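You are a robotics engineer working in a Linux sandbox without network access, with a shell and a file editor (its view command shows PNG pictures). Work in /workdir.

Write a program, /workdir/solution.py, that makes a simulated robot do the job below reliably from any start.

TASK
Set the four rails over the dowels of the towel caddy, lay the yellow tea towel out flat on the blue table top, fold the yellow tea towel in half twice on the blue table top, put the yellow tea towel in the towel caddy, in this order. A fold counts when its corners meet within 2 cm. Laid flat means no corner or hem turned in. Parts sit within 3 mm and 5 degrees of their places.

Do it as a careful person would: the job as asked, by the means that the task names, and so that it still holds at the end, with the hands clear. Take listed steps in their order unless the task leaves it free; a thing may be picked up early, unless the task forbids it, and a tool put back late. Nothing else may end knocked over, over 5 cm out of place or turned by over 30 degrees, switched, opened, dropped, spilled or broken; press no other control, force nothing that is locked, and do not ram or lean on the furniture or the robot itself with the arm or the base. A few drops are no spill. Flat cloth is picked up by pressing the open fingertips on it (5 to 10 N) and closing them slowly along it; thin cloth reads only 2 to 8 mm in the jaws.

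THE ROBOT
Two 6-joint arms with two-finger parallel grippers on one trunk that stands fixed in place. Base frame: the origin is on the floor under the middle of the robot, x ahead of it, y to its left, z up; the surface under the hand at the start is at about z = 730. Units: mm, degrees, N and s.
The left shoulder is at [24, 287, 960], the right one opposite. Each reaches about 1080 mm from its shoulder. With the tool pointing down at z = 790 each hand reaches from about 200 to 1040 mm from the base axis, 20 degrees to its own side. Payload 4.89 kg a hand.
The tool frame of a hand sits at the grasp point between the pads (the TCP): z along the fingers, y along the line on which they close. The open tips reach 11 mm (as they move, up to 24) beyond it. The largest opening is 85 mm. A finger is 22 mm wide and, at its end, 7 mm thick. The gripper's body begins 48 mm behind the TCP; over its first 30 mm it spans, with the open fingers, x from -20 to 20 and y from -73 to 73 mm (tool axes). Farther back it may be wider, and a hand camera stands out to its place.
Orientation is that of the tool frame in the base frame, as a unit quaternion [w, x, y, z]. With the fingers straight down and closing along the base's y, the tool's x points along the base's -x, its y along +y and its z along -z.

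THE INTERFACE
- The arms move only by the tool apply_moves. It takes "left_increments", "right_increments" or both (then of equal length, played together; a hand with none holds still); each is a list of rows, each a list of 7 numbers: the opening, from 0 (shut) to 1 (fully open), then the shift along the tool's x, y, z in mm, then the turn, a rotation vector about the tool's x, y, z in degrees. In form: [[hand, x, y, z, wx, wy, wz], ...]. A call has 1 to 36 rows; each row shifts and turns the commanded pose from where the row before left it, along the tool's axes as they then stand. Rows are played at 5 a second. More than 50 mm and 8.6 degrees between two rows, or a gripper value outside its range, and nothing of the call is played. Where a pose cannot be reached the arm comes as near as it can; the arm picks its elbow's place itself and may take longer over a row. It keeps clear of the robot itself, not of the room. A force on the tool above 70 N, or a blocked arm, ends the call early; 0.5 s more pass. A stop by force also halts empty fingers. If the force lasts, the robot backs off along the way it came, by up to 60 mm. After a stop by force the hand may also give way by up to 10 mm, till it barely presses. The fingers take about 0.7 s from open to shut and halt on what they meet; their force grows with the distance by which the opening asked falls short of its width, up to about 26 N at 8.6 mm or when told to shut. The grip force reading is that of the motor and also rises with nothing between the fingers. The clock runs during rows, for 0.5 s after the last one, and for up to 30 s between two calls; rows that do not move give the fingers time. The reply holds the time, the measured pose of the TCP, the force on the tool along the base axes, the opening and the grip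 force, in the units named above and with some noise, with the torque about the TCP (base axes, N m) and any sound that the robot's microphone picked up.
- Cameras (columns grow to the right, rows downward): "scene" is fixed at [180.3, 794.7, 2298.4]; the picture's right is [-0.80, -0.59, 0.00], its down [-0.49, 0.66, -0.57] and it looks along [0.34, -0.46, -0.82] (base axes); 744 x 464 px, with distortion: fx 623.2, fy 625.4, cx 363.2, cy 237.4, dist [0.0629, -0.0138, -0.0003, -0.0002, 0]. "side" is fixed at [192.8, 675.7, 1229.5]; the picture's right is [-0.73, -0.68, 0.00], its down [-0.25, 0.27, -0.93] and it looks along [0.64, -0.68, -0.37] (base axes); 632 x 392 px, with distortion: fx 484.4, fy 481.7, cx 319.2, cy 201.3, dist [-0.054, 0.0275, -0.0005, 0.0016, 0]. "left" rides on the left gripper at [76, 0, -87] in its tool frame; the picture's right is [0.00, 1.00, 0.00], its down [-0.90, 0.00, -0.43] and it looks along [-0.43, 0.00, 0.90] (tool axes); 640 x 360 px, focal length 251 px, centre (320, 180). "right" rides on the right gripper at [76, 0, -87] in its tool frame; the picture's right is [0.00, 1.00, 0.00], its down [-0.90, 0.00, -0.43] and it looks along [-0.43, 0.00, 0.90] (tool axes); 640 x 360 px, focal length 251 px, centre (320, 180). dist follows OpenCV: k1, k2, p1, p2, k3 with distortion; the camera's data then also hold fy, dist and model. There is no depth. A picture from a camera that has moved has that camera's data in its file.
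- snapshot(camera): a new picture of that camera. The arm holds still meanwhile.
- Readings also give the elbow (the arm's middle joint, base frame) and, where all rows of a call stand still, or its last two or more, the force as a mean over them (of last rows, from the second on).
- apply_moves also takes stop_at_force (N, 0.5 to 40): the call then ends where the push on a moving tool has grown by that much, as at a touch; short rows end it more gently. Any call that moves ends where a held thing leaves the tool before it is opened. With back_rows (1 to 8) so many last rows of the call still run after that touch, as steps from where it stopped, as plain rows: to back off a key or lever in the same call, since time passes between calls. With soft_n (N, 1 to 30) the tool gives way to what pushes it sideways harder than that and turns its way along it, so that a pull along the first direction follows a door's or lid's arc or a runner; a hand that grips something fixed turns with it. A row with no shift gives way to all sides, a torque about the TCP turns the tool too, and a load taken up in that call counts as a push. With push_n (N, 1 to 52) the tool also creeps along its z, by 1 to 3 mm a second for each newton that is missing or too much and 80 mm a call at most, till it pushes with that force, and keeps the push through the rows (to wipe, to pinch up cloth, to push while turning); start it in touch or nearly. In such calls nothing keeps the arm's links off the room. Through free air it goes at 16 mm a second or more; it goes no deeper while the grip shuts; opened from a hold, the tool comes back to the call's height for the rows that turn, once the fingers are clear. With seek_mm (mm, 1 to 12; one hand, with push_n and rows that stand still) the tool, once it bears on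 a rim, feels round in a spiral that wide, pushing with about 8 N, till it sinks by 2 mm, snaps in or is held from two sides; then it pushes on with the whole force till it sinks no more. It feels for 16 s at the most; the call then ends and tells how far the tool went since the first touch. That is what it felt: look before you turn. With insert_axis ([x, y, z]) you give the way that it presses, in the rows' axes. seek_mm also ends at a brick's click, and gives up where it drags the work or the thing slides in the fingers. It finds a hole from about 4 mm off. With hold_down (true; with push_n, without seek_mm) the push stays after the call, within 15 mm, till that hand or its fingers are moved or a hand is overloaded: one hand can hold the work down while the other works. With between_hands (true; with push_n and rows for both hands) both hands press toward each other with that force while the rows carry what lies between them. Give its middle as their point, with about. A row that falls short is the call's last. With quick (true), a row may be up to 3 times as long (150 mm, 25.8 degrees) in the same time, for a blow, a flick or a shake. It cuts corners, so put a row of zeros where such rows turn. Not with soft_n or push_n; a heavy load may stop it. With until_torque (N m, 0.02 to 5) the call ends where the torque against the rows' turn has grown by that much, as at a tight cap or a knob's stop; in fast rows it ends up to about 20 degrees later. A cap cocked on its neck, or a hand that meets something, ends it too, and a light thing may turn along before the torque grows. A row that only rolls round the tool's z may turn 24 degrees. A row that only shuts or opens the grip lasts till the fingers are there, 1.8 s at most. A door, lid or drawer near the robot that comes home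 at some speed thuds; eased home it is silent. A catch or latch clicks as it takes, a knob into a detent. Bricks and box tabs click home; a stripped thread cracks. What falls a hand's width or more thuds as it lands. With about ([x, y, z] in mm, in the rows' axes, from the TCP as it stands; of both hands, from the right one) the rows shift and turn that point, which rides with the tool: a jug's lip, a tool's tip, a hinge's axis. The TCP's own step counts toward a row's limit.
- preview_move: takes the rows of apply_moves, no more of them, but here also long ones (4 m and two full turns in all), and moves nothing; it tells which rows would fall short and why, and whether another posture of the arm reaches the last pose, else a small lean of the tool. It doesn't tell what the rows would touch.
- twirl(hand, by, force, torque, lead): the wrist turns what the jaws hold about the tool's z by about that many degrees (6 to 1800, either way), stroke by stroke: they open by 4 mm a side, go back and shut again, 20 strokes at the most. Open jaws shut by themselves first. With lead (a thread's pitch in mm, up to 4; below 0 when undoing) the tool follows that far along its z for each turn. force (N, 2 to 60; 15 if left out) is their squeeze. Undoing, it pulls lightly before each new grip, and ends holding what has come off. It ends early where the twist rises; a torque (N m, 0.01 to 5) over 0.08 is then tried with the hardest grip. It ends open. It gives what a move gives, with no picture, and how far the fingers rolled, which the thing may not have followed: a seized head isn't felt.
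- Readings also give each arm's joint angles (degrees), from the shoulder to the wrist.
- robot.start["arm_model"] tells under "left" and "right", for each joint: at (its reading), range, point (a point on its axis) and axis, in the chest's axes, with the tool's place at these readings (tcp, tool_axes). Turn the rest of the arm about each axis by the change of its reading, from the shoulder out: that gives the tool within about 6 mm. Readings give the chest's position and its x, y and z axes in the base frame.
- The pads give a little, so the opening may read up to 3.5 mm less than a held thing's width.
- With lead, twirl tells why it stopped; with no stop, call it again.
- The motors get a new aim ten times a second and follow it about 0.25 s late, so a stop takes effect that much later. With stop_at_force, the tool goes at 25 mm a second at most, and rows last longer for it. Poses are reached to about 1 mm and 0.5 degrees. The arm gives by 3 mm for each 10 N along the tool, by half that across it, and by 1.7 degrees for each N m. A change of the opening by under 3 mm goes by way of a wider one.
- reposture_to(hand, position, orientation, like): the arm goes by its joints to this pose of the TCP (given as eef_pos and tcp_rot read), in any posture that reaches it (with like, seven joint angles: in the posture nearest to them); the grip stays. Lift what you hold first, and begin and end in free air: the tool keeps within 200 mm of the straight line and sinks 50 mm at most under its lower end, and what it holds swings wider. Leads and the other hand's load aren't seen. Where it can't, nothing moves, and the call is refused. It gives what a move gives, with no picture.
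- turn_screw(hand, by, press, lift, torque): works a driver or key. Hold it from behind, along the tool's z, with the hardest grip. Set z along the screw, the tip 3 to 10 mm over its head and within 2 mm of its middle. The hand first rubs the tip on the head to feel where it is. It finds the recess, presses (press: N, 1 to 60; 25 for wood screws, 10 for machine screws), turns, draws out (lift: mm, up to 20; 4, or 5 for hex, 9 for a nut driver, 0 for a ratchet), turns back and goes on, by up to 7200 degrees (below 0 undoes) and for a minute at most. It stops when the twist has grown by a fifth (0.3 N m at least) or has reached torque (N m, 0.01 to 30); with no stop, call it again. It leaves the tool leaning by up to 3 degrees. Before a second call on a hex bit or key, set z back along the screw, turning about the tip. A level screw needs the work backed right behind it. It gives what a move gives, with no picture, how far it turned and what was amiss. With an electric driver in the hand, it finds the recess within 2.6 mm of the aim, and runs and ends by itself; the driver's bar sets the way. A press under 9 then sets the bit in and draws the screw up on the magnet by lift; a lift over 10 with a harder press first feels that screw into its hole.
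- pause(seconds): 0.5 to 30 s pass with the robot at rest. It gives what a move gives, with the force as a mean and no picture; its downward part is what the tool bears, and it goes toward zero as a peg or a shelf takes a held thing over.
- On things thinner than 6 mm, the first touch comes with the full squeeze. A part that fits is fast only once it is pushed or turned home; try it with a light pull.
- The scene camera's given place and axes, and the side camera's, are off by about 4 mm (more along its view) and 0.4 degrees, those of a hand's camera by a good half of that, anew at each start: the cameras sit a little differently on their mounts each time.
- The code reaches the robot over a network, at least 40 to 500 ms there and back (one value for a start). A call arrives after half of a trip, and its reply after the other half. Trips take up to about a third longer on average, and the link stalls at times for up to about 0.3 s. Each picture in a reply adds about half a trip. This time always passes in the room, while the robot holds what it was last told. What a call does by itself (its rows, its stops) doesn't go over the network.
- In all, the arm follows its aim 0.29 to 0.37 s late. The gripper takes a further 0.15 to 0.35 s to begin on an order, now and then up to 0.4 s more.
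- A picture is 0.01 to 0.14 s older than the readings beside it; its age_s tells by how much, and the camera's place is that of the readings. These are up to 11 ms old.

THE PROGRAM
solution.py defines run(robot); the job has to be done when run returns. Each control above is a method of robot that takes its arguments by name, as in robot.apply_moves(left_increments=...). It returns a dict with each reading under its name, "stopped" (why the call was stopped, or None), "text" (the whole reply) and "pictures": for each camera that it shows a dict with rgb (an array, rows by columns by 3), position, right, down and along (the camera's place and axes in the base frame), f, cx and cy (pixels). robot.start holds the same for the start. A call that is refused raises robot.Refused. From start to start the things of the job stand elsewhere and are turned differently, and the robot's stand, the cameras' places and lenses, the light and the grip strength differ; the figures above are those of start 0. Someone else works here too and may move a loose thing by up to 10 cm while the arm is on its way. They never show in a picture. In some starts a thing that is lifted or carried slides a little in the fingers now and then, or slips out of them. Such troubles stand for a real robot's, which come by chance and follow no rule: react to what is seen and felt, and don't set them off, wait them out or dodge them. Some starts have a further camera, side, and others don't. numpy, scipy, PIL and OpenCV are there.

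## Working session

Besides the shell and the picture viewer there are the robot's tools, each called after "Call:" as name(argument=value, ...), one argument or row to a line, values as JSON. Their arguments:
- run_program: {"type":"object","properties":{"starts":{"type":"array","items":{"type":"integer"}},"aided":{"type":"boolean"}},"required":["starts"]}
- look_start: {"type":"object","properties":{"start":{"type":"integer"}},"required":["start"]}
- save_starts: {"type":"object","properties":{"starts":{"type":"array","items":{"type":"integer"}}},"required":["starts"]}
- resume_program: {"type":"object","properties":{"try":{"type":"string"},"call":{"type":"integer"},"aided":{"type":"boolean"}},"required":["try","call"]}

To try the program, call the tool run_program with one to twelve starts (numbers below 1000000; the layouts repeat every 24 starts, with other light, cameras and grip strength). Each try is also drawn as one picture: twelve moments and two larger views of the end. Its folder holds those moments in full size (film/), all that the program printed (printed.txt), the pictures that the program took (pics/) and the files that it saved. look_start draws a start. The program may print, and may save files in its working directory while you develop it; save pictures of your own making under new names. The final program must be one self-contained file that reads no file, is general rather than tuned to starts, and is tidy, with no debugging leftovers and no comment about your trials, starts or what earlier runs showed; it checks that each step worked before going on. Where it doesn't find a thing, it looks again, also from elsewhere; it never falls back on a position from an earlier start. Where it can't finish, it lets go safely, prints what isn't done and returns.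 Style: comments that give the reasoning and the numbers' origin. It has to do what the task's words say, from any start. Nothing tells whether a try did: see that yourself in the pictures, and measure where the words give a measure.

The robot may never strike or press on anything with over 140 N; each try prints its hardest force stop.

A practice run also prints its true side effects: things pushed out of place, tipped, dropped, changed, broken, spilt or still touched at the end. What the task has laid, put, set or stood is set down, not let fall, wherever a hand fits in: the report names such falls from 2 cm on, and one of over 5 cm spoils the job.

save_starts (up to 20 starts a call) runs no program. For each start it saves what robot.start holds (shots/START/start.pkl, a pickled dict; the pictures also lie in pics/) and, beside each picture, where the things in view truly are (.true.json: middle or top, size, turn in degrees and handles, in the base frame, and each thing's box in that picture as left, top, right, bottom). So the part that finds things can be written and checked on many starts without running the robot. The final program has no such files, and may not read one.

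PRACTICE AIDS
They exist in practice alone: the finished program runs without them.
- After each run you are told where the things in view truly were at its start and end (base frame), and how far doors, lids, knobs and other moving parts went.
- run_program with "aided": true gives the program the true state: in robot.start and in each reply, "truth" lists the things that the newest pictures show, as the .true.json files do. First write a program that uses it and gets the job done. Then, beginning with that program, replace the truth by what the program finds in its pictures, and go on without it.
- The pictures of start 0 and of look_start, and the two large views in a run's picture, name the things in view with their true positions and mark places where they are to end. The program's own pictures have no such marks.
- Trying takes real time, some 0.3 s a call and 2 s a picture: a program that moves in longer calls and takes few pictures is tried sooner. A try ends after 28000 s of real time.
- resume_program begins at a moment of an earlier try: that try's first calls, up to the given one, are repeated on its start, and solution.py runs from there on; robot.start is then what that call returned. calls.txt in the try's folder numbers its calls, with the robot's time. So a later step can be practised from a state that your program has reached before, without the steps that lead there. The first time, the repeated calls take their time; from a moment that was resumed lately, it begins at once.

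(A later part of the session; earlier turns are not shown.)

```bash
cd /workdir && cat dev/p1_motion.py dev/p7_job.py dev/ex24.py dev/xlib.py
```

```text
import collections
import contextlib
import copy
import itertools

import numpy as np
import cv2
from scipy import ndimage, optimize, spatial
from scipy.spatial.transform import Rotation

HANDS = ("left", "right")
DOWN = np.diag([-1.0, 1.0, -1.0])      # fingers down, closing along the base's y
UP = np.array([0.0, 0.0, 1.0])
FULL_OPENING = 85.0
CAMERA = np.array([76.0, 0.0, -87.0])  # a hand camera's place in its tool frame


class Trouble(Exception):
    """A step did not work; the caller looks again and tries anew."""


class Slipped(Trouble):
    """What a hand held has left it."""


class Missed(Trouble):
    """A grip did not take, and nothing has been lifted."""


def unit(v):
    v = np.asarray(v, float)
    return v / np.linalg.norm(v)


def turn(axis, degrees):
    return Rotation.from_rotvec(unit(axis) * degrees, degrees=True).as_matrix()


def heading(v):
    return np.degrees(np.arctan2(v[1], v[0]))


def direction(degrees):
    return np.array([np.cos(np.radians(degrees)), np.sin(np.radians(degrees))])


def wrap(degrees, period=360.0):
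    return (degrees + period / 2) % period - period / 2


def at(xy, z):
    return np.array([xy[0], xy[1], z], float)


def facing(yaw, tilt=0.0):
    """Tool down with its camera looking along `yaw`, then tipped that way about the closing line."""
    return turn(UP, yaw) @ turn([0, 1, 0], -tilt) @ DOWN


class Arms:
    """Absolute moves for both hands on top of the robot's relative rows."""

    def __init__(self, robot):
        self.robot = robot
        self.now = dict(robot.start)
        self.aim = {h: self.pose(h) for h in HANDS}
        self.opening = {h: FULL_OPENING if self.width(h) > 20 else 0.0 for h in HANDS}
        self.base = {"left": np.array([60., 420, 960]), "right": np.array([60., -420, 960])}

    def pose(self, hand):
        w, x, y, z = self.now[hand + "_tcp_rot"]
        return np.array(self.now[hand + "_eef_pos"]), Rotation.from_quat([x, y, z, w]).as_matrix()

    def width(self, hand):
        return self.now[hand + "_grip_width"]

    def force(self, hand):
        return np.array(self.now[hand + "_contact_force"])

    def stretch(self, hand, p, R):
        """How far upper arm and forearm (817 mm together) must reach for this pose."""
        side = 1 if hand == "right" else -1
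        wrist = np.asarray(p) - 242 * R[:, 2] - self.base[hand]
        plane = np.arctan2(wrist[1], wrist[0]) - side * np.arcsin(134 / np.hypot(*wrist[:2]))
        across = np.array([-np.sin(plane), np.cos(plane), 0])
        return np.linalg.norm(wrist - side * 134 * across - 100 * unit(np.cross(R[:, 2], across)))

    def tilt_for(self, poses, most):
        """The least tipping about the closing line that best brings all these (hand, position, yaw) within reach."""
        return min(range(0, most + 1, 5), key=lambda tilt: max(800, *(self.stretch(h, p, facing(yaw, tilt)) for h, p, yaw in poses)))

    def lean(self, hand, p, R=DOWN, axis=None, limit=795):
        """R, tipped outward (about `axis`, if given) just as far as reaching p calls for."""
        out = np.asarray(p) - self.base[hand]
        outward = np.array([out[1], -out[0], 0.0])
        axis = outward if axis is None else axis * np.sign(axis @ outward)
        choices = [turn(axis, t) @ R for t in range(0, 88, 3)]
        reach = np.array([self.stretch(hand, p, c) for c in choices])
        return choices[int(np.argmax(reach <= max(limit, reach.min())))]

    def send(self, rows, **options):
        try:
            reply = self.robot.apply_moves(**{h + "_increments": r for h, r in rows.items()}, **options)
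        except self.robot.Refused as refused:
            raise Trouble(str(refused)) from refused
        self.now.update(reply)
        return reply

    def rows(self, routes, step):
        rows = {h: [] for h in routes}
        state = {h: (*self.aim[h], self.opening[h]) for h in routes}
        for leg in zip(*routes.values()):
            legs, count = {}, 1
            for h, goal in zip(routes, leg):
                goal = list(goal) + [None] * (3 - len(goal))
                p, R, opening = (old if new is None else new for old, new in zip(state[h], goal))
                spin = Rotation.from_matrix(state[h][1].T @ R).as_rotvec(degrees=True)
                shift = np.asarray(p, float) - state[h][0]
                legs[h] = (shift, spin, state[h][1], opening)
                count = max(count, int(np.ceil(np.linalg.norm(shift) / step)), int(np.ceil(np.linalg.norm(spin) / 8.4)))
                state[h] = (np.asarray(p, float), R, opening)
            for h, (shift, spin, R, opening) in legs.items():
                for _ in range(count):
                    rows[h].append([float(v) for v in (opening / FULL_OPENING, *(R.T @ shift / count), *(spin / count))])
                    R = R @ Rotation.from_rotvec(spin / count, degrees=True).as_matrix()
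        return rows, state

    def follow(self, routes, step=48.0, rest=0, **options):
        """Play waypoints (position, orientation, opening; None keeps one) for one or both hands."""
        rows, goal = self.rows(routes, step)
        for h in rows:
            rows[h] += [[rows[h][-1][0]] + [0.0] * 6] * rest
            self.opening[h] = goal[h][2]
        for first in range(0, len(next(iter(rows.values()))), 36):
            reply = self.send({h: r[first:first + 36] for h, r in rows.items()}, **options)
            short = "out of reach" in reply["text"]
            if reply["stopped"] or short:
                break
        why = reply["stopped"] or ""
        if "passed its limit" in why:
            self.now.update(self.robot.pause(seconds=1.0))          # the arm backs off after these readings
        for h in routes:
            astray = np.linalg.norm(self.pose(h)[0] - goal[h][0]) > 9
            self.aim[h] = self.pose(h) if astray or short or why or "push_n" in options else goal[h][:2]
            if rest:                                                # settled: take up what the long moves have missed
                self.aim[h] = self.pose(h)[0], self.aim[h][1]
            LOG(h, "%.1f" % np.degrees(Rotation.from_matrix(goal[h][1].T @ self.pose(h)[1]).magnitude()), np.round(goal[h][0], 1), reply[h + "_eef_pos"], reply[h + "_contact_force"], reply[h + "_grip_width"], reply[h + "_grip_force"], reply["time"], N[0], (reply["stopped"] or "")[:70])
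        if short:
            raise Trouble([line for line in reply["text"].split("\n") if "out of reach" in line][0])
        if "left the tool" in why:
            raise Slipped(why)
        if why and "as much as was asked" not in why:
            raise Trouble(why)
        return bool(why)

    def go(self, hand, p=None, R=None, opening=None, **options):
        return self.follow({hand: [(p, R, opening)]}, **options)

    def trim(self, hand, p, R, within=0.35):
        """The arm lands up to 3 mm off its aim; nudge it until the readings agree."""
        for _ in range(4):
            self.aim[hand] = q, Q = self.pose(hand)
            if np.linalg.norm((q - p)[:2]) < within and Rotation.from_matrix(Q.T @ R).magnitude() * 70 < within:
                return
            self.go(hand, p, R)

    def rise(self, hand, z, **options):
        p = self.aim[hand][0]
        self.go(hand, at(p, max(p[2], z)), **options)

    def get_clear(self, hand, z):
        """Open and rise after trouble, whatever else is reported on the way."""
        for _ in range(3):
            with contextlib.suppress(Trouble):
                if self.opening[hand] < 25:
                    self.go(hand, opening=self.width(hand) + 25)
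                p, R = self.aim[hand]
                if p[2] < z:
                    self.go(hand, at(p, z), self.lean(hand, at(p, z), R, limit=805))
                return

    def press(self, hand, force, rows=3, **options):
        """Push straight down with this force. Ending early is the normal outcome of a seek."""
        down = [float(v) for v in self.pose(hand)[1].T @ -UP]
        still = [[self.opening[hand] / FULL_OPENING] + [0.0] * 6] * rows
        reply = self.send({hand: still}, push_n=force, insert_axis=down, **options)
        self.aim[hand] = self.pose(hand)
        LOG(hand, "press", force, options, reply[hand + "_eef_pos"], reply[hand + "_contact_force"], reply["time"], (reply["stopped"] or "")[:80])


# ---------------------------------------------------------------- the job

STEPS = ("setting the four rails", "laying the towel out flat", "folding it twice", "putting it in the caddy")


class Job:
    def __init__(self, robot):
        self.station = Station(robot)
        self.rails = Rails(self.station)
        self.cloth = None
        self.open_steps = STEPS

    def work(self):
        for hand in HANDS:
            self.station.calibrate(hand)
        self.rails.run()
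        self.open_steps = STEPS[1:]
        NOTE("RAILS", self.station.arms.now["time"])
        self.work_towel()
        self.open_steps = STEPS[:1]
        self.station.find_caddy()
        for side in range(4):
            self.rails.check_seat(slot(self.station.caddy, side))

    def work_towel(self):
        """A fold that has gone wrong cannot be mended, so the towel is then spread and folded anew."""
        holder = None
        for _ in range(5):
            if holder is None:
                with contextlib.suppress(Trouble):                  # the towel may be lying over the caddy
                    self.station.find_caddy()
                self.station.park("right")
                self.cloth = Cloth(self.station)
            flat = Spreader(self.cloth).run(holder)
            NOTE("FLAT", self.station.arms.now["time"])
            folder = Folder(self.cloth)
            try:
                self.open_steps = STEPS[2:]
                packet = folder.fold(flat)
                self.open_steps = STEPS[3:]
                return folder.put_away(packet)
            except Trouble as trouble:
                print("folding:", trouble); NOTE("TROUBLE", str(trouble)[:110])
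                holder = self.cloth.recover()
                self.open_steps = STEPS[1:]
        raise Trouble("the folds do not come out right")

    def run(self):
        try:
            self.work()
            print("The rails are set, and the towel lies folded in the caddy."); NOTE("DONE", self.station.arms.now["time"])
        except Trouble as trouble:
            print("Not done: %s (%s)." % (", ".join(self.open_steps), trouble)); NOTE("GAVE UP", trouble)
            with contextlib.suppress(Trouble):
                self.cloth.put_down() if self.cloth else self.rails.free_hands()
        for hand in HANDS:
            with contextlib.suppress(Trouble):
                self.station.park(hand)


def run(robot):
    Job(robot).run()
def main(robot):
    LIMIT[0]=1150
    j=Job(robot); ST[0]=j.station; j.run()
import time
LOGS=[]
def LOG(*a): open("moves.log","a").write(" ".join(map(str,a))+"\n")
Z=730
def things(a,name): return [t for t in a.now['truth'] if t['name']==name]
def snap(a,c):
    r=a.robot.snapshot(camera=c); a.now.update(r); return r['pictures'][c]
def tw(a,c='scene'):
    snap(a,c); t=things(a,'yellow tea towel')
    if not t: snap(a,'scene'); t=things(a,'yellow tea towel')
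    t=t[0]; C=np.array(t['own_corners']); print('TOWEL',C.astype(int).tolist(),t['lies_open'],t['top_z'],[round(np.linalg.norm(C[i]-C[i-1])) for i in range(4)],'call',N[0]); return C
N=[0]; LIMIT=[1e9]
class Stop(Exception): pass
class Count:
    def __init__(s,r): s.r=r; s.start=r.start; s.Refused=r.Refused
    def __getattr__(s,k):
        def f(**kw):
            N[0]+=1; r=getattr(s.r,k)(**kw)
            if r.get('time',0)>LIMIT[0]: NOTE('END'); raise Stop()
            return r
        return f
def pinch(a,spots,w=40,force=7,rows=3,lift=40):
    a.follow({h:[(at(p,840),R,w),(at(p,768),)] for h,(p,R) in spots.items()})
    for h,(p,R) in spots.items():
        a.go(h,at(p,735),step=6,stop_at_force=4,rest=0)
        a.follow({h:[(None,None,w*(1-i/rows)) for i in range(rows+1)]},push_n=force)
        a.go(h,a.aim[h][0]+[0,0,8])
    a.follow({h:[(a.aim[h][0]+[0,0,lift],)] for h in spots})
    print('PINCH',[a.width(h) for h in spots])
def drag(a,h,p,q,R=DOWN,force=4,w=0):
    R=a.lean(h,at(p,750),R)
    a.follow({h:[(at(p,840),R,w),(at(p,768),)]})
    a.go(h,at(p,735),step=6,stop_at_force=3,rest=0)
    a.go(h,at(q,a.aim[h][0][2]),step=10,push_n=force)
    a.go(h,a.aim[h][0]+[0,0,60])
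def hem_pinch(a,h,E,v,bite,w,rise,force=7,rows=3,yaw=None,lift=30,end=None):
    """E hem point, v outward unit; inner finger `rise` higher than the outer."""
    u=np.array([v[1],-v[0]]); R0=facing(heading(u) if yaw is None else yaw)
    def RR(w): return turn([u[0],u[1],0],-np.degrees(np.arcsin(rise/(max(w,end or w0)+7))))@R0
    w0=w
    R=RR(w); P=at(E-v*(bite-w/2),0)-R[:,2]*20*[1,1,0]
    a.follow({h:[(at(P,820),R,w),(at(P,766),)]})
    a.go(h,at(P,735),step=6,stop_at_force=4,rest=0)
    a.follow({h:[(None,None,w)]*2},push_n=force,rest=3)
    print('  touch z',a.pose(h)[0][2],'F',a.force(h),'torque',np.array(a.now[h+'_torque'])[:2]@u)
    a.follow({h:[(None,RR(w*(1-i/rows)),w*(1-i/rows)) for i in range(1,rows+1)]},push_n=force)
    z=a.pose(h)[0]; w1=a.width(h)
    a.go(h,a.aim[h][0]+[0,0,lift],R0)
    print('PINCH',(bite,w,rise,force),z,w1,a.width(h))
    return P[:2]
np.set_printoptions(suppress=True,linewidth=200)
def NOTE(*a): open("notes.log","a").write("[%d] "%N[0]+" ".join(map(str,a))+"\n")
def run(robot):
    import traceback
    try: main(Count(robot))
    except Stop: pass
    except Exception as e:
        open("trace.log","w").write(traceback.format_exc()); print("CRASH",repr(e)[:150],N[0])
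ST=[None]
def SHOW(view,o):
    z=TABLE+3
    img=np.stack([view.read(view.rgb[...,k],o.plan,z) for k in (2,1,0)],-1).astype(np.uint8)
    img[o.mask & ~ndimage.binary_erosion(o.mask)]=(0,0,255)
    cv2.imwrite("o%04d.png"%N[0],img[::-1,::-1])
def TRUTH(tag,cam=None):
    a=ST[0].arms
    if 'truth' not in a.now: return
    if cam: snap(a,cam)
    t=things(a,'yellow tea towel')
    if not t: return NOTE('TRUE',tag,'unseen')
    t=t[0]; C=np.array(t['own_corners'])
    NOTE('TRUE',tag,str(C.astype(int).tolist()).replace(' ',''),t['lies_open'],t['top_z'],[round(np.linalg.norm(C[i]-C[i-1])) for i in range(4)])
    return C
def SNAP(c=None):
    a=ST[0].arms; snap(a,c if c else 'side' if 'side' in a.robot.start['pictures'] else 'scene')
def begin(robot):
    st=Station(robot); ST[0]=st
    st.park('left'); st.find_caddy(); st.park('right')
    try: st.calibrate('left',[((0,0),450,0),((0,0),370,-90),((-70,50),240,0),((0,20),400,70),((0,150),400,0)])
    except Trouble as e: NOTE('TROUBLE',e)
    return st
def SHOW2(view,mask,tip):
    img=view.rgb[...,::-1].astype(np.uint8).copy(); img[mask & ~ndimage.binary_erosion(mask)]=(0,0,255)
    if tip is not None: cv2.circle(img,tuple(int(v) for v in view.pixel(tip[:2],tip[2])),5,(0,255,0),1)
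    cv2.imwrite("h%04d.png"%N[0],img[::-1,::-1])
def REP(o):
    m,ang,size=o.box(); e=o.side(-1)
    NOTE('SEEN box',m.round(),round(ang,1),size.round(),'area',round(o.area/TOWEL.prod(),2),'slack',round(o.slack(),1),'bl',round(o.bluntness(),1),'xmin',round(o.rim[:,0].min()),'hem',o.hems().round().astype(int).tolist(),round(o.stray(*e)))
    TRUTH('')
def SHOW3(view,m):
    plan=grid(m-150,m+150,1.5); img=np.stack([view.read(view.rgb[...,k],plan,TABLE+6) for k in (2,1,0)],-1).astype(np.uint8)
    cv2.rectangle(img,(70,70),(130,130),(0,0,255),1); cv2.imwrite("s%04d.png"%N[0],img[::-1,::-1])
```

```bash
cd /workdir && cat dev/p5_towel.py
```

```text
# ---------------------------------------------------------------- handling the towel

TIPS = 24.0                            # the shut fingertips end this far beyond the TCP
BITE = 22.0                            # a hanging corner is gripped this far in from its tip
INSET = 18.0                           # a hem is gripped this far from its ends: half a finger, and a margin
LAYER = 0.7                            # the least that a further layer of cloth adds to what the shut jaws read
THINNEST = 0.85                        # shut on nothing, the jaws read less than this
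SIDE = {"left": 1, "right": -1}


def pitched(hand, degrees, splay=18.0):
    """Closing along x with the fingers swung forward and the wrist outward.

    Both cameras are on the left of their hands; on the right, the right one would meet the caddy.
    """
    return turn([0, 1, 0], -degrees) @ facing(-90, SIDE[hand] * splay)


class Cloth:
    """Looking at the towel, gripping it and drawing it along. Places are those of the fingertips."""

    def __init__(self, station):
        self.station, self.arms = station, station.arms
        self.measure_top()

    def measure_top(self):
        caddy = self.station.caddy
        right = caddy[1] + np.abs(rotation2(caddy[2])[1]) @ BOARD / 2
        middle = np.array([caddy[0], right + 320])
        self.top = Top(self.station.look("left", middle, 600), middle, right)
        self.near, self.right, self.left = self.top.near, self.top.right, self.top.left
        # The towel is spread 40 mm from the caddy: room for a finger, and still in the right hand's reach.
        self.lane = min(self.right + 40 + TOWEL[0] / 2, (self.right + self.left) / 2)
        # Once it is narrower, it is worked on where both hands reach alike.
        self.middle = max(self.right + 185, 180)
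        NOTE("top", round(self.near), round(self.right), round(self.left))

    def outline(self, view):
        o = Outline(view, self.top)
        SHOW(view, o)
        return o

    def survey(self):
        """The whole towel as the left hand sees it, or else as much of it as can be seen."""
        middle = np.array([self.near + 182, self.lane])
        seen = []
        for offset, height, yaw in (((0, 0), 600, 0), ((-60, 0), 600, 0), ((70, 0), 600, 0), ((0, -280), 600, 0), ((0, 120), 600, -90)):
            view = self.station.look("left", middle + offset, height, yaw)
            with contextlib.suppress(Trouble):
                seen.append(self.outline(view))
                if seen[-1].area > 0.06 * TOWEL.prod() and seen[-1].whole:
                    REP(seen[-1])
                    return seen[-1]
        if not seen:
            raise Trouble("the towel is not to be seen")
        REP(max(seen, key=lambda outline: outline.area))
        return max(seen, key=lambda outline: outline.area)

    def reach(self, hand, xy, height, R, axis=None):
        """The waypoint that puts the fingertips `height` over the table at xy, leaning R if it must."""
        tips = at(xy, TABLE + height)
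        R = self.arms.lean(hand, tips - TIPS * R[:, 2], R, axis)
        return tips - TIPS * R[:, 2], R

    def tips(self, hand):
        p, R = self.arms.aim[hand]
        return p + TIPS * R[:, 2] - TABLE * UP

    def span(self):
        return np.linalg.norm(self.tips("left") - self.tips("right"))

    def holds(self, hand, layers=1):
        return self.arms.opening[hand] == 0 and self.arms.width(hand) > THINNEST + (layers - 1) * LAYER

    def carry(self, step=30, guarded=False, **routes):
        """Move what the hands hold through waypoints (xy, height, orientation)."""
        options = {"stop_at_force": 12} if guarded else {}
        if self.arms.follow({h: [self.reach(h, *w) for w in route] for h, route in routes.items()}, step=step, **options):
            raise Trouble("the hands met something")
        if not all(self.holds(h) for h in routes):
            raise Slipped("the towel is not in the fingers")

    def abreast(self, y, span, R, *way, step=25):
        """Carry with the hands side by side through (distance behind the table's edge, height)."""
        self.carry(**{h: [((self.near + x, y + SIDE[h] * span / 2), z, R[h]) for x, z in way] for h in HANDS}, step=step)

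    def iron(self, y, span, R, hang, end, height=16, pull=0):
        """Lay down what hangs between the hands by drawing it up over the table's edge.

        Set down from above, a hem may be tucked under; the edge strokes it out instead. A level `pull`
        at the end makes the held hem lean forward, the way it is to fall.
        """
        rest = hang - pull
        self.abreast(y, span, R, (-28, hang + 15), (-28, rest - 85), (0.37 * rest, 0.5 * rest), (end - pull, height), (end, height), step=20)

    def stretch(self, span):
        """Part the hands until the cloth between them is taut; tells how far apart they got."""
        arms = self.arms
        shift = unit(self.tips("left") - self.tips("right")) * (span - self.span()) / 2
        arms.follow({h: [(arms.aim[h][0] + SIDE[h] * shift,)] for h in HANDS}, step=5, stop_at_force=2.5)
        NOTE("stretch", span, self.span().round(), arms.force("left"), arms.force("right"), [arms.width(h) for h in HANDS])
        if not all(self.holds(h) for h in HANDS):
            raise Slipped("the towel has been pulled out of the fingers")
        return self.span()

    def pinch(self, hand, xy, yaw, opening=50.0):
        """Press the open fingertips on the cloth and shut them slowly along it."""
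        arms = self.arms
        # Both fingers must touch, so the hand may lean about the closing line only.
        p, R = self.reach(hand, xy, 0, facing(yaw), axis=facing(yaw)[:, 1])
        # It turns where it reaches in any posture, which is up to 850 mm from its base.
        out = (p - arms.base[hand])[:2]
        easy = at(p[:2] - unit(out) * max(np.linalg.norm(out) - 850, 0), np.clip(arms.aim[hand][0][2], p[2] + 100, p[2] + 140))
        far_out = np.linalg.norm((arms.aim[hand][0] - arms.base[hand])[:2]) > 900
        arms.follow({hand: [(easy, None if far_out else R, opening), (easy, R)]})
        down = [float(v) for v in R.T @ -UP]
        for force in (7, 9):
            arms.go(hand, p + 45 * UP, R, opening)
            arms.go(hand, p - 20 * UP, step=6, stop_at_force=4)
            arms.follow({hand: [(None, None, opening * k / 3) for k in (3, 2, 1, 0)]}, push_n=force, insert_axis=down)
            with contextlib.suppress(Slipped):
                arms.go(hand, arms.aim[hand][0] + 12 * UP, R)
            NOTE("pinch", hand, np.round(xy), round(yaw), arms.width(hand))
            if self.holds(hand):
                return
            arms.go(hand, opening=opening)
        raise Missed("the pinch took no cloth")

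    def let_go(self, *hands, away=(0, 0), rise=3.0, opening=24.0):
        """Open, and leave sideways first, so that a hem that stands between the fingers is stroked down."""
        arms = self.arms
        arms.follow({h: [(None, None, opening)] + [self.reach(h, self.tips(h)[:2] + away, self.tips(h)[2] + up, arms.aim[h][1]) for up in (rise, 110)]
                     for h in hands}, step=24)

    def draw(self, opening=0.0, **paths):
        """Press the fingertips lightly on the cloth and draw it along a path of (xy, yaw)."""
        arms = self.arms
        # A leaning hand must still push straight down, or it judders and loses the cloth. A call takes one
        # such direction only, so both hands lean alike.
        tilt = arms.tilt_for([(h, at(xy, TABLE + TIPS), yaw) for h, path in paths.items() for xy, yaw in path], most=40)
        down = [float(v) for v in facing(0, tilt).T @ -UP]

        def route(hand, steps, height):
            return [self.reach(hand, xy, height, facing(yaw, tilt)) for xy, yaw in paths[hand][steps]]

        arms.follow({h: [(*route(h, np.s_[:1], 90)[0], opening)] + route(h, np.s_[:1], 30) for h in paths})
        for h in paths:
            arms.follow({h: route(h, np.s_[:1], -25)}, step=6, stop_at_force=3)
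        arms.follow({h: route(h, np.s_[1:], self.tips(h)[2] - 0.5) for h in paths}, step=12, push_n=5, insert_axis=down)
        arms.follow({h: route(h, np.s_[-1:], 90) for h in paths})

    def draw_side(self, ends, inset, x):
        """Press `inset` from the side with these ends, and draw that side to x, square to the table."""
        middle, half = ends.mean(0), np.linalg.norm(ends[0] - ends[1]) / 2
        yaw = heading(ends[0] - ends[1]) - 90
        start = middle + inset * direction(yaw)
        if half > 150:
            self.draw(**{h: [(start + SIDE[h] * (half - 50) * direction(yaw + 90), 0), ((x + inset, self.lane + SIDE[h] * (half - 50)), 0)]
                         for h in HANDS})
        else:
            self.draw(opening=FULL_OPENING, left=[(start, yaw), ((x + inset, max(middle[1], self.right + half + 50)), 0)])

    def at_edge(self, y, width):
        """Where the towel's left and right rim cross the table's edge."""
        points = self.outline(self.station.look("left", np.array([self.near + 30, y]), 260 + width / 3)).points
        bands = [points[np.abs(points[:, 0] - self.near - x) < 12, 1] for x in (20, 90)]
        if min(len(band) for band in bands) < 500 or abs(np.ptp(bands[0]) - width) > 45:
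            raise Missed("the towel does not lie at the table's edge")
        # The part that hangs over is not seen well, so the rims are carried on from farther in.
        first, second = (np.percentile(band, (99.7, 0.3)) for band in bands)
        return dict(zip(HANDS, first + np.clip((first - second) / 2, -7, 7)))

    def take_near_side(self, outline, layers, overhang):
        """Draw the near side out over the table's edge and grip it there, one finger above and one below.

        Unlike a pinch from above this takes every layer and leaves no pleat. Returns the grips' middle and span.
        """
        arms = self.arms
        near = outline.side(-1)
        self.draw_side(near, 60, self.near - overhang)
        ends = self.at_edge(self.lane if layers == 1 else near[:, 1].mean(), np.linalg.norm(near[0] - near[1]))
        NOTE("ends", {h: round(y) for h, y in ends.items()}); TRUTH("edge")

        def lower_tip(hand, back, height, opening):
            R = pitched(hand, 50)
            upward = R[:, 1] * np.sign(R[2, 1])
            beyond = TIPS - 13 * (opening / FULL_OPENING) ** 2
            return at((self.near - back, ends[hand] - SIDE[hand] * INSET), TABLE + height) - beyond * R[:, 2] + opening / 2 * upward, R, opening

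        def move(*way, **options):
            return arms.follow({h: [lower_tip(h, *w) for w in way] for h in HANDS}, **options)

        # The overhang droops, so the lower finger comes up under it close to the edge. Should it catch
        # under the table top, it tries again a little farther out.
        move((45, 90, 74), (45, -44, 74), rest=1)
        for back in (6, 10, 14):
            move((back + 6, -44, 74), (back, -42, 74), step=16)
            if not move((back, -14, 74), (back + 1, 7, 74), step=5, stop_at_force=6):
                move(*[(back + 1, 7, opening) for opening in range(60, -1, -10)], rest=3)
                break
        NOTE("overhang", layers, back, [arms.width(h) for h in HANDS], [arms.force(h) for h in HANDS])
        if not all(self.holds(h, layers) for h in HANDS):
            arms.follow({h: [(None, None, max(arms.opening[h], 30))] + [(arms.aim[h][0] + [-55, 0, up],) for up in (0, 130)] for h in HANDS})
            self.draw_side(np.array([(self.near - overhang, ends[h]) for h in HANDS]), 60, self.near + 20)
            raise Missed("the fingers did not get all of the near side")
        return (ends["left"] + ends["right"]) / 2, ends["left"] - ends["right"] - 2 * INSET

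    def lift_near_side(self, y, span, *way):
        """Go on from that grip through (distance behind the edge, height, pitch), the fingers turning down."""
        self.carry(**{h: [((self.near + x, y + SIDE[h] * span / 2), z, pitched(h, pitch)) for x, z, pitch in ((0, 30, 50), *way)]
                      for h in HANDS}, step=25)

    def recover(self, keep="right"):
        """After trouble: bring the towel over the table, and leave it in one hand at most, which is returned."""
        arms = self.arms
        shut = [h for h in HANDS if arms.opening[h] == 0]
        lifted = any(self.tips(h)[2] > 45 or self.tips(h)[0] < self.near + 10 for h in shut)
        if lifted:
            for h in set(HANDS) - set(shut):
                self.back_off(h)
            with contextlib.suppress(Trouble):
                y = np.clip(np.mean([self.tips(h)[1] for h in shut]), self.lane - 100, self.lane)
                self.carry(**{h: [(self.tips(h)[:2], self.tips(h)[2] + 40, arms.aim[h][1]),
                                  ((self.near + 180, y + SIDE[h] * 130 * (len(shut) - 1)), 330, arms.aim[h][1])] for h in shut})
        holder = next((h for h in (keep, *HANDS) if lifted and self.holds(h)), None)
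        for h in HANDS:
            if h != holder:
                self.back_off(h)
        return holder

    def put_down(self):
        """Leave the towel on the table, however it lies. With the fingers down, what is draped over them slides off."""
        holder = self.recover()
        if holder:
            with contextlib.suppress(Trouble):
                self.carry(**{holder: [((self.near + 130, self.lane - 20), 330, DOWN), ((self.near + 190, self.lane - 60), 35, DOWN)]})
            self.back_off(holder)

    def back_off(self, hand):
        """Open, draw the fingers back out of the cloth and park."""
        arms = self.arms
        with contextlib.suppress(Trouble):
            p, R = arms.aim[hand]
            arms.follow({hand: [(None, None, max(arms.opening[hand], 40)), (p - 60 * R[:, 2] + 10 * UP,)]})
        arms.get_clear(hand, TABLE + 200)
        with contextlib.suppress(Trouble):
            self.station.park(hand)


class Spreader:
    """Lays the towel out flat.

    The lowest point of a hanging towel is a corner, and the lowest under a corner is the opposite one.
    Laid down by those two, it shows the other two as tips, which gives the ends of a long hem.
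    """

    def __init__(self, cloth):
        self.cloth, self.arms, self.station = cloth, cloth.arms, cloth.station
        self.R = {}                            # how each hand is turned while it holds the towel
        self.sides = itertools.cycle((20, -50, 100, -120))      # a heap is tried from another side each time

    def run(self, holder=None):
        """Look, take the step that the towel's state calls for, and look again; returns the flat towel's outline."""
        cloth = self.cloth
        passes = draws = 0
        for attempt in range(24):
            try:
                outline = None if holder else cloth.survey()
                if holder or not self.lies_spread(outline):
                    passes = draws = 0
                    self.lay_by_corners(holder or self.pinch_heap(outline))
                elif outline.rim[:, 0].min() < cloth.near + 4 and draws < 3:
                    draws += 1
                    self.draw_in(outline)
                elif self.lies_flat(outline, ease=max(attempt - 8, 0) / 16):
                    return outline
                elif passes < (3 if outline.box()[2][0] > TOWEL[0] - 22 else 1) and self.near_hem_open(outline):
                    passes, draws = passes + 1, 0
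                    self.lay_by_near_hem(outline)
                else:
                    passes = draws = 0
                    self.lay_by_corners(self.pinch_heap(outline))
                holder = None
                self.station.park("right")
            except Trouble as trouble:
                print("spreading:", str(trouble)[:90], N[0]); NOTE("TROUBLE", str(trouble)[:110])
                # Trouble twice with the towel in hand means that it hangs badly; it is then taken up afresh.
                holder = cloth.put_down() if holder else cloth.recover(keep=HANDS[attempt % 2])
        raise Trouble("the towel does not come to lie flat")

    @staticmethod
    def lies_spread(outline):
        return outline.area > 0.6 * TOWEL.prod() and abs(wrap(outline.box()[1] - 90, 180)) < 25

    @staticmethod
    def lies_flat(outline, ease):
        # The cloth bends in steps of some 30 mm, so a turned-in hem takes that much off its size and a
        # turned-in corner 20 mm off the tip. Blur adds 5 mm to the size and rounds a tip by up to 12,
        # or more in poor light, for which `ease` (0 to 1) allows.
        sized = (np.abs(outline.box()[2] - TOWEL - 5) < 13).all() and (outline.hems() > (0.96 - 0.02 * ease) * TOWEL.repeat(2)).all()
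        return sized and outline.slack() < 22 and outline.bluntness() < 12.5 + 4 * ease

    @staticmethod
    def near_hem_open(outline):
        ends = outline.side(-1)
        return 380 < np.linalg.norm(ends[0] - ends[1]) < 510 and outline.stray(*ends) < 30

    def draw_in(self, outline):
        """Draw a spread towel wholly on to the table, pressing as far from its far hem as it stands being pushed."""
        ahead, left = outline.axes()
        far = (outline.rim @ ahead).max() * ahead + outline.box()[0] @ left * left
        ends = far + np.outer((1, -1), left) * outline.box()[2][0] / 2
        self.cloth.draw_side(ends, -110, max(self.cloth.near + TOWEL[1] + 24, far[0] + 15))

    def pinch_heap(self, outline):
        """Pinch the towel a little inside its rim, where it is in the left hand's easy reach."""
        cloth = self.cloth
        depth = ndimage.distance_transform_edt(outline.mask)[outline.mask] * outline.CELL
        points, middle = outline.points, outline.points.mean(0)
        easy = np.array([cloth.near + 135, cloth.lane - 40])
        cost = 5 * np.abs(depth - 28) - points @ direction(heading(easy - middle) + next(self.sides))
        cost += 10 * np.linalg.norm(points - np.clip(points, (cloth.near + 40, cloth.right + 50), (cloth.near + 330, cloth.left - 40)), axis=1)
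        caddy = self.station.caddy
        cost += 1e4 * (np.abs((np.abs((points - caddy[:2]) @ rotation2(caddy[2])) - BOARD / 2 + RAIL_THICK / 2).max(1)) < 60)      # keep off the rails
        spot = points[np.argmin(cost)]
        cloth.pinch("left", spot, wrap(heading(middle - spot) + 90, 180), opening=45)
        return "left"

    def eye(self, hand, under, yaw):
        """Look at what hangs `under` this xy from 300 mm away and 30 degrees above, so that the blue top lies behind it."""
        view = self.station.look(hand, under + 178 * direction(yaw), 240, yaw, tilt=52)
        mask = self.cloth.top.towel_in(view, 300)
        grips = hanging_corners(view, mask, under, BITE)
        SHOW2(view, mask, grips and grips[0])
        return view.position, grips

    def hang(self, holder, under, height, step=20):
        self.cloth.carry(**{holder: [(under, height, self.R[holder])]}, step=step)

    def find_lowest(self, holder, taker, under, yaw):
        """Bring the lowest corner close over the table and find it in two views; None if they disagree."""
        for tolerance in (30, 30, 45, 60, np.inf):
            first, seen = self.eye(taker, under, yaw - 18)
            too_high = seen[0][2] - TABLE - 85 if seen else 110
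            if seen and abs(too_high) < tolerance:
                break
            height = self.cloth.tips(holder)[2] - too_high
            if not 280 < height < 700:
                raise Trouble("the towel does not hang free")
            self.hang(holder, under, height)
        second, again = self.eye(taker, under, yaw + 18)
        for pair in zip(seen or [], again or []):
            point, miss = crossing((first, second), pair)
            NOTE("tip", point.round(), "miss", round(miss, 1), "length", round(self.cloth.tips(holder)[2] + TABLE - point[2]))
            if miss < 8 and np.linalg.norm(point[:2] - under) < 130 and TABLE + 30 < point[2] < TABLE + 190:
                return point
        return None

    def take_lowest(self, holder, taker):
        """Hang the towel from one hand and grip its lowest corner with the other; returns the drop between them."""
        cloth, arms = self.cloth, self.arms
        under = np.array([cloth.near + 145, cloth.right + (190 if holder == "left" else 140)])
        start = cloth.tips(holder)
        cloth.carry(**{holder: [(start[:2], max(start[2], 300), self.R[holder]), (under, 630, self.R[holder])]}, step=40)
        for swing in (0, 25, -22, 10):
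            yaw = (40 if taker == "right" else -10) + swing
            point = self.find_lowest(holder, taker, under, yaw)
            if point is None:
                continue
            # The camera hangs some 55 mm under the taking hand, and the right one comes over the caddy's rails.
            lift = max(TABLE + (110 if taker == "right" else 75) - point[2], 0)
            if lift > 3:
                self.hang(holder, under, cloth.tips(holder)[2] + lift, step=10)
            R = self.R[taker] = facing(yaw, 65)
            grip = point + lift * UP + 2 * R[:, 2]
            arms.follow({taker: [(grip - 130 * R[:, 2], R), (grip - 60 * R[:, 2],)]})
            arms.go(taker, grip, step=12)
            arms.go(taker, opening=0)
            NOTE("took", taker, arms.width(taker))
            if cloth.holds(taker) and not cloth.holds(taker, layers=8):
                return cloth.tips(holder)[2] + TABLE - grip[2]
            arms.follow({taker: [(None, None, FULL_OPENING), (grip - 130 * R[:, 2],)]})
        raise Trouble("the hanging corner could not be gripped")

    def level(self, taker, drop, span, height):
        """Bring the hands side by side. They part first, or the lower one would come up under the cloth."""
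        cloth = self.cloth
        low = cloth.tips(taker)[2] + 50
        high = low + np.sqrt(max((0.88 * drop) ** 2 - span ** 2, 0))
        cloth.carry(**{h: [((cloth.near + 180, cloth.lane - 30 + SIDE[h] * span / 2), z, self.R[h])
                           for z in (low if h == taker else max(high, height), height)] for h in HANDS})

    def take_diagonal(self, holder):
        """From any hold to two opposite corners in the hands; returns how far apart these are."""
        cloth, arms = self.cloth, self.arms
        self.R[holder] = arms.aim[holder][1]
        for handed in range(4):
            taker = HANDS[holder == "left"]
            drop = self.take_lowest(holder, taker)
            self.level(taker, drop, max(0.6 * drop, 220), 320)
            # The diagonal is 610 mm, less two bites; a long hem would end under 480.
            if handed and drop > 440:
                cloth.abreast(cloth.lane - 30, drop - 70, self.R, (180, 350), step=30)
                if cloth.stretch(600) > 490:
                    return cloth.span()
                cloth.abreast(cloth.lane - 30, 0.6 * drop, self.R, (180, 320), step=30)
            p, R = arms.aim[holder]
            arms.follow({holder: [(None, None, 60), (p - 60 * R[:, 2],), (p - 120 * R[:, 2] + 60 * UP,)]})
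            holder = taker
        raise Trouble("two opposite corners were not found")

    def take_long_hem(self, holder):
        """From two opposite corners to the two ends of a long hem; returns how far apart these are."""
        cloth = self.cloth
        span = self.take_diagonal(holder) - 15
        TRUTH("diagonal", "scene")
        self.R = {"left": facing(-50, 30), "right": facing(60, 15)}
        y = cloth.right + 25 + span / 2
        cloth.iron(y, span, self.R, 270, 295, height=50)
        cloth.carry(left=[((cloth.near + 300, y + span / 2), 16, facing(-90, 15))], step=12)
        cloth.let_go("left", away=(0, 35), opening=40)
        # Two flaps now lie one on the other, tips toward the robot. The upper one must be lifted: the lower
        # one would take the other along, draped over its hem. The stripes in the middle tell which is which.
        view = self.station.look("left", np.array([cloth.near + 170, y + 40]), 560)
        flaps = cloth.outline(view)
        if flaps.area < 0.2 * TOWEL.prod():
            raise Trouble("the towel does not lie where it was laid")
        slant = stripe_slant(view, flaps.points.mean(0) + [10, 0], 45)
        taker = "right" if slant > 0 else "left"
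        end = flaps.corner(direction(80))
        ends = {"left": end.tip, "right": cloth.tips("right")[:2]}
        mate = ends[HANDS[taker == "left"]]
        corner = flaps.corner(direction(180 - 25 * SIDE[taker]))
        if np.linalg.norm(corner.tip - mate) < 360:                 # the lower flap's tip; the upper one stands out beside it
            corner = flaps.corner(SIDE[taker] * across(unit(ends[taker] - corner.tip)))
        apart = np.linalg.norm(corner.tip - mate)
        NOTE("flap slant", round(slant, 2), taker, corner.tip.round(), round(apart), round(heading(corner.inward))); TRUTH("flaps")
        if corner.tip[0] > cloth.near + 200 or not 360 < apart < 530:
            raise Trouble("the other end of the long hem does not lie open")
        if taker == "right":
            cloth.pinch("left", end.tip + 35 * end.inward, -90, opening=60)
            cloth.let_go("right", opening=40)
        cloth.pinch(taker, corner.tip + 32 * corner.inward, wrap(heading(corner.inward), 180) - 90)
        self.R["left"] = pitched("left", 0)
        self.R[taker] = pitched(taker, 0)
        cloth.abreast(cloth.lane, 300, self.R, (200, 200))
        cloth.abreast(cloth.lane, 370, self.R, (180, 420))
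        span = cloth.stretch(500)
        TRUTH("hem", "scene")
        if not 380 < span < 490:
            raise Trouble("the hands do not hold the two ends of a long hem")
        return span

    def lay_by_corners(self, holder):
        cloth = self.cloth
        span = self.take_long_hem(holder) - 8
        # The right camera passes over the caddy's rails, so the hands stay up.
        cloth.iron(cloth.lane, span, self.R, TOWEL[1] - BITE, 290, height=40, pull=50)
        cloth.let_go(*HANDS, away=(25, 0), opening=40)

    def lay_by_near_hem(self, outline):
        """Turn the towel over by its near hem: what was turned in at the far one hangs free and falls open."""
        cloth = self.cloth
        y, span = cloth.take_near_side(outline, layers=1, overhang=18)
        cloth.lift_near_side(y, span, (-28, 130, 35), (-28, 260, 10), (-28, 370, 0))
        TRUTH("hung", "scene")
        # It is let go with 50 mm still over the edge: farther in, the right hand runs out of reach.
        cloth.iron(cloth.lane, span, {h: pitched(h, 0) for h in HANDS}, TOWEL[1] - 10, 278, height=17, pull=50)
        cloth.let_go(*HANDS, away=(42, 0), rise=-2, opening=20)
```

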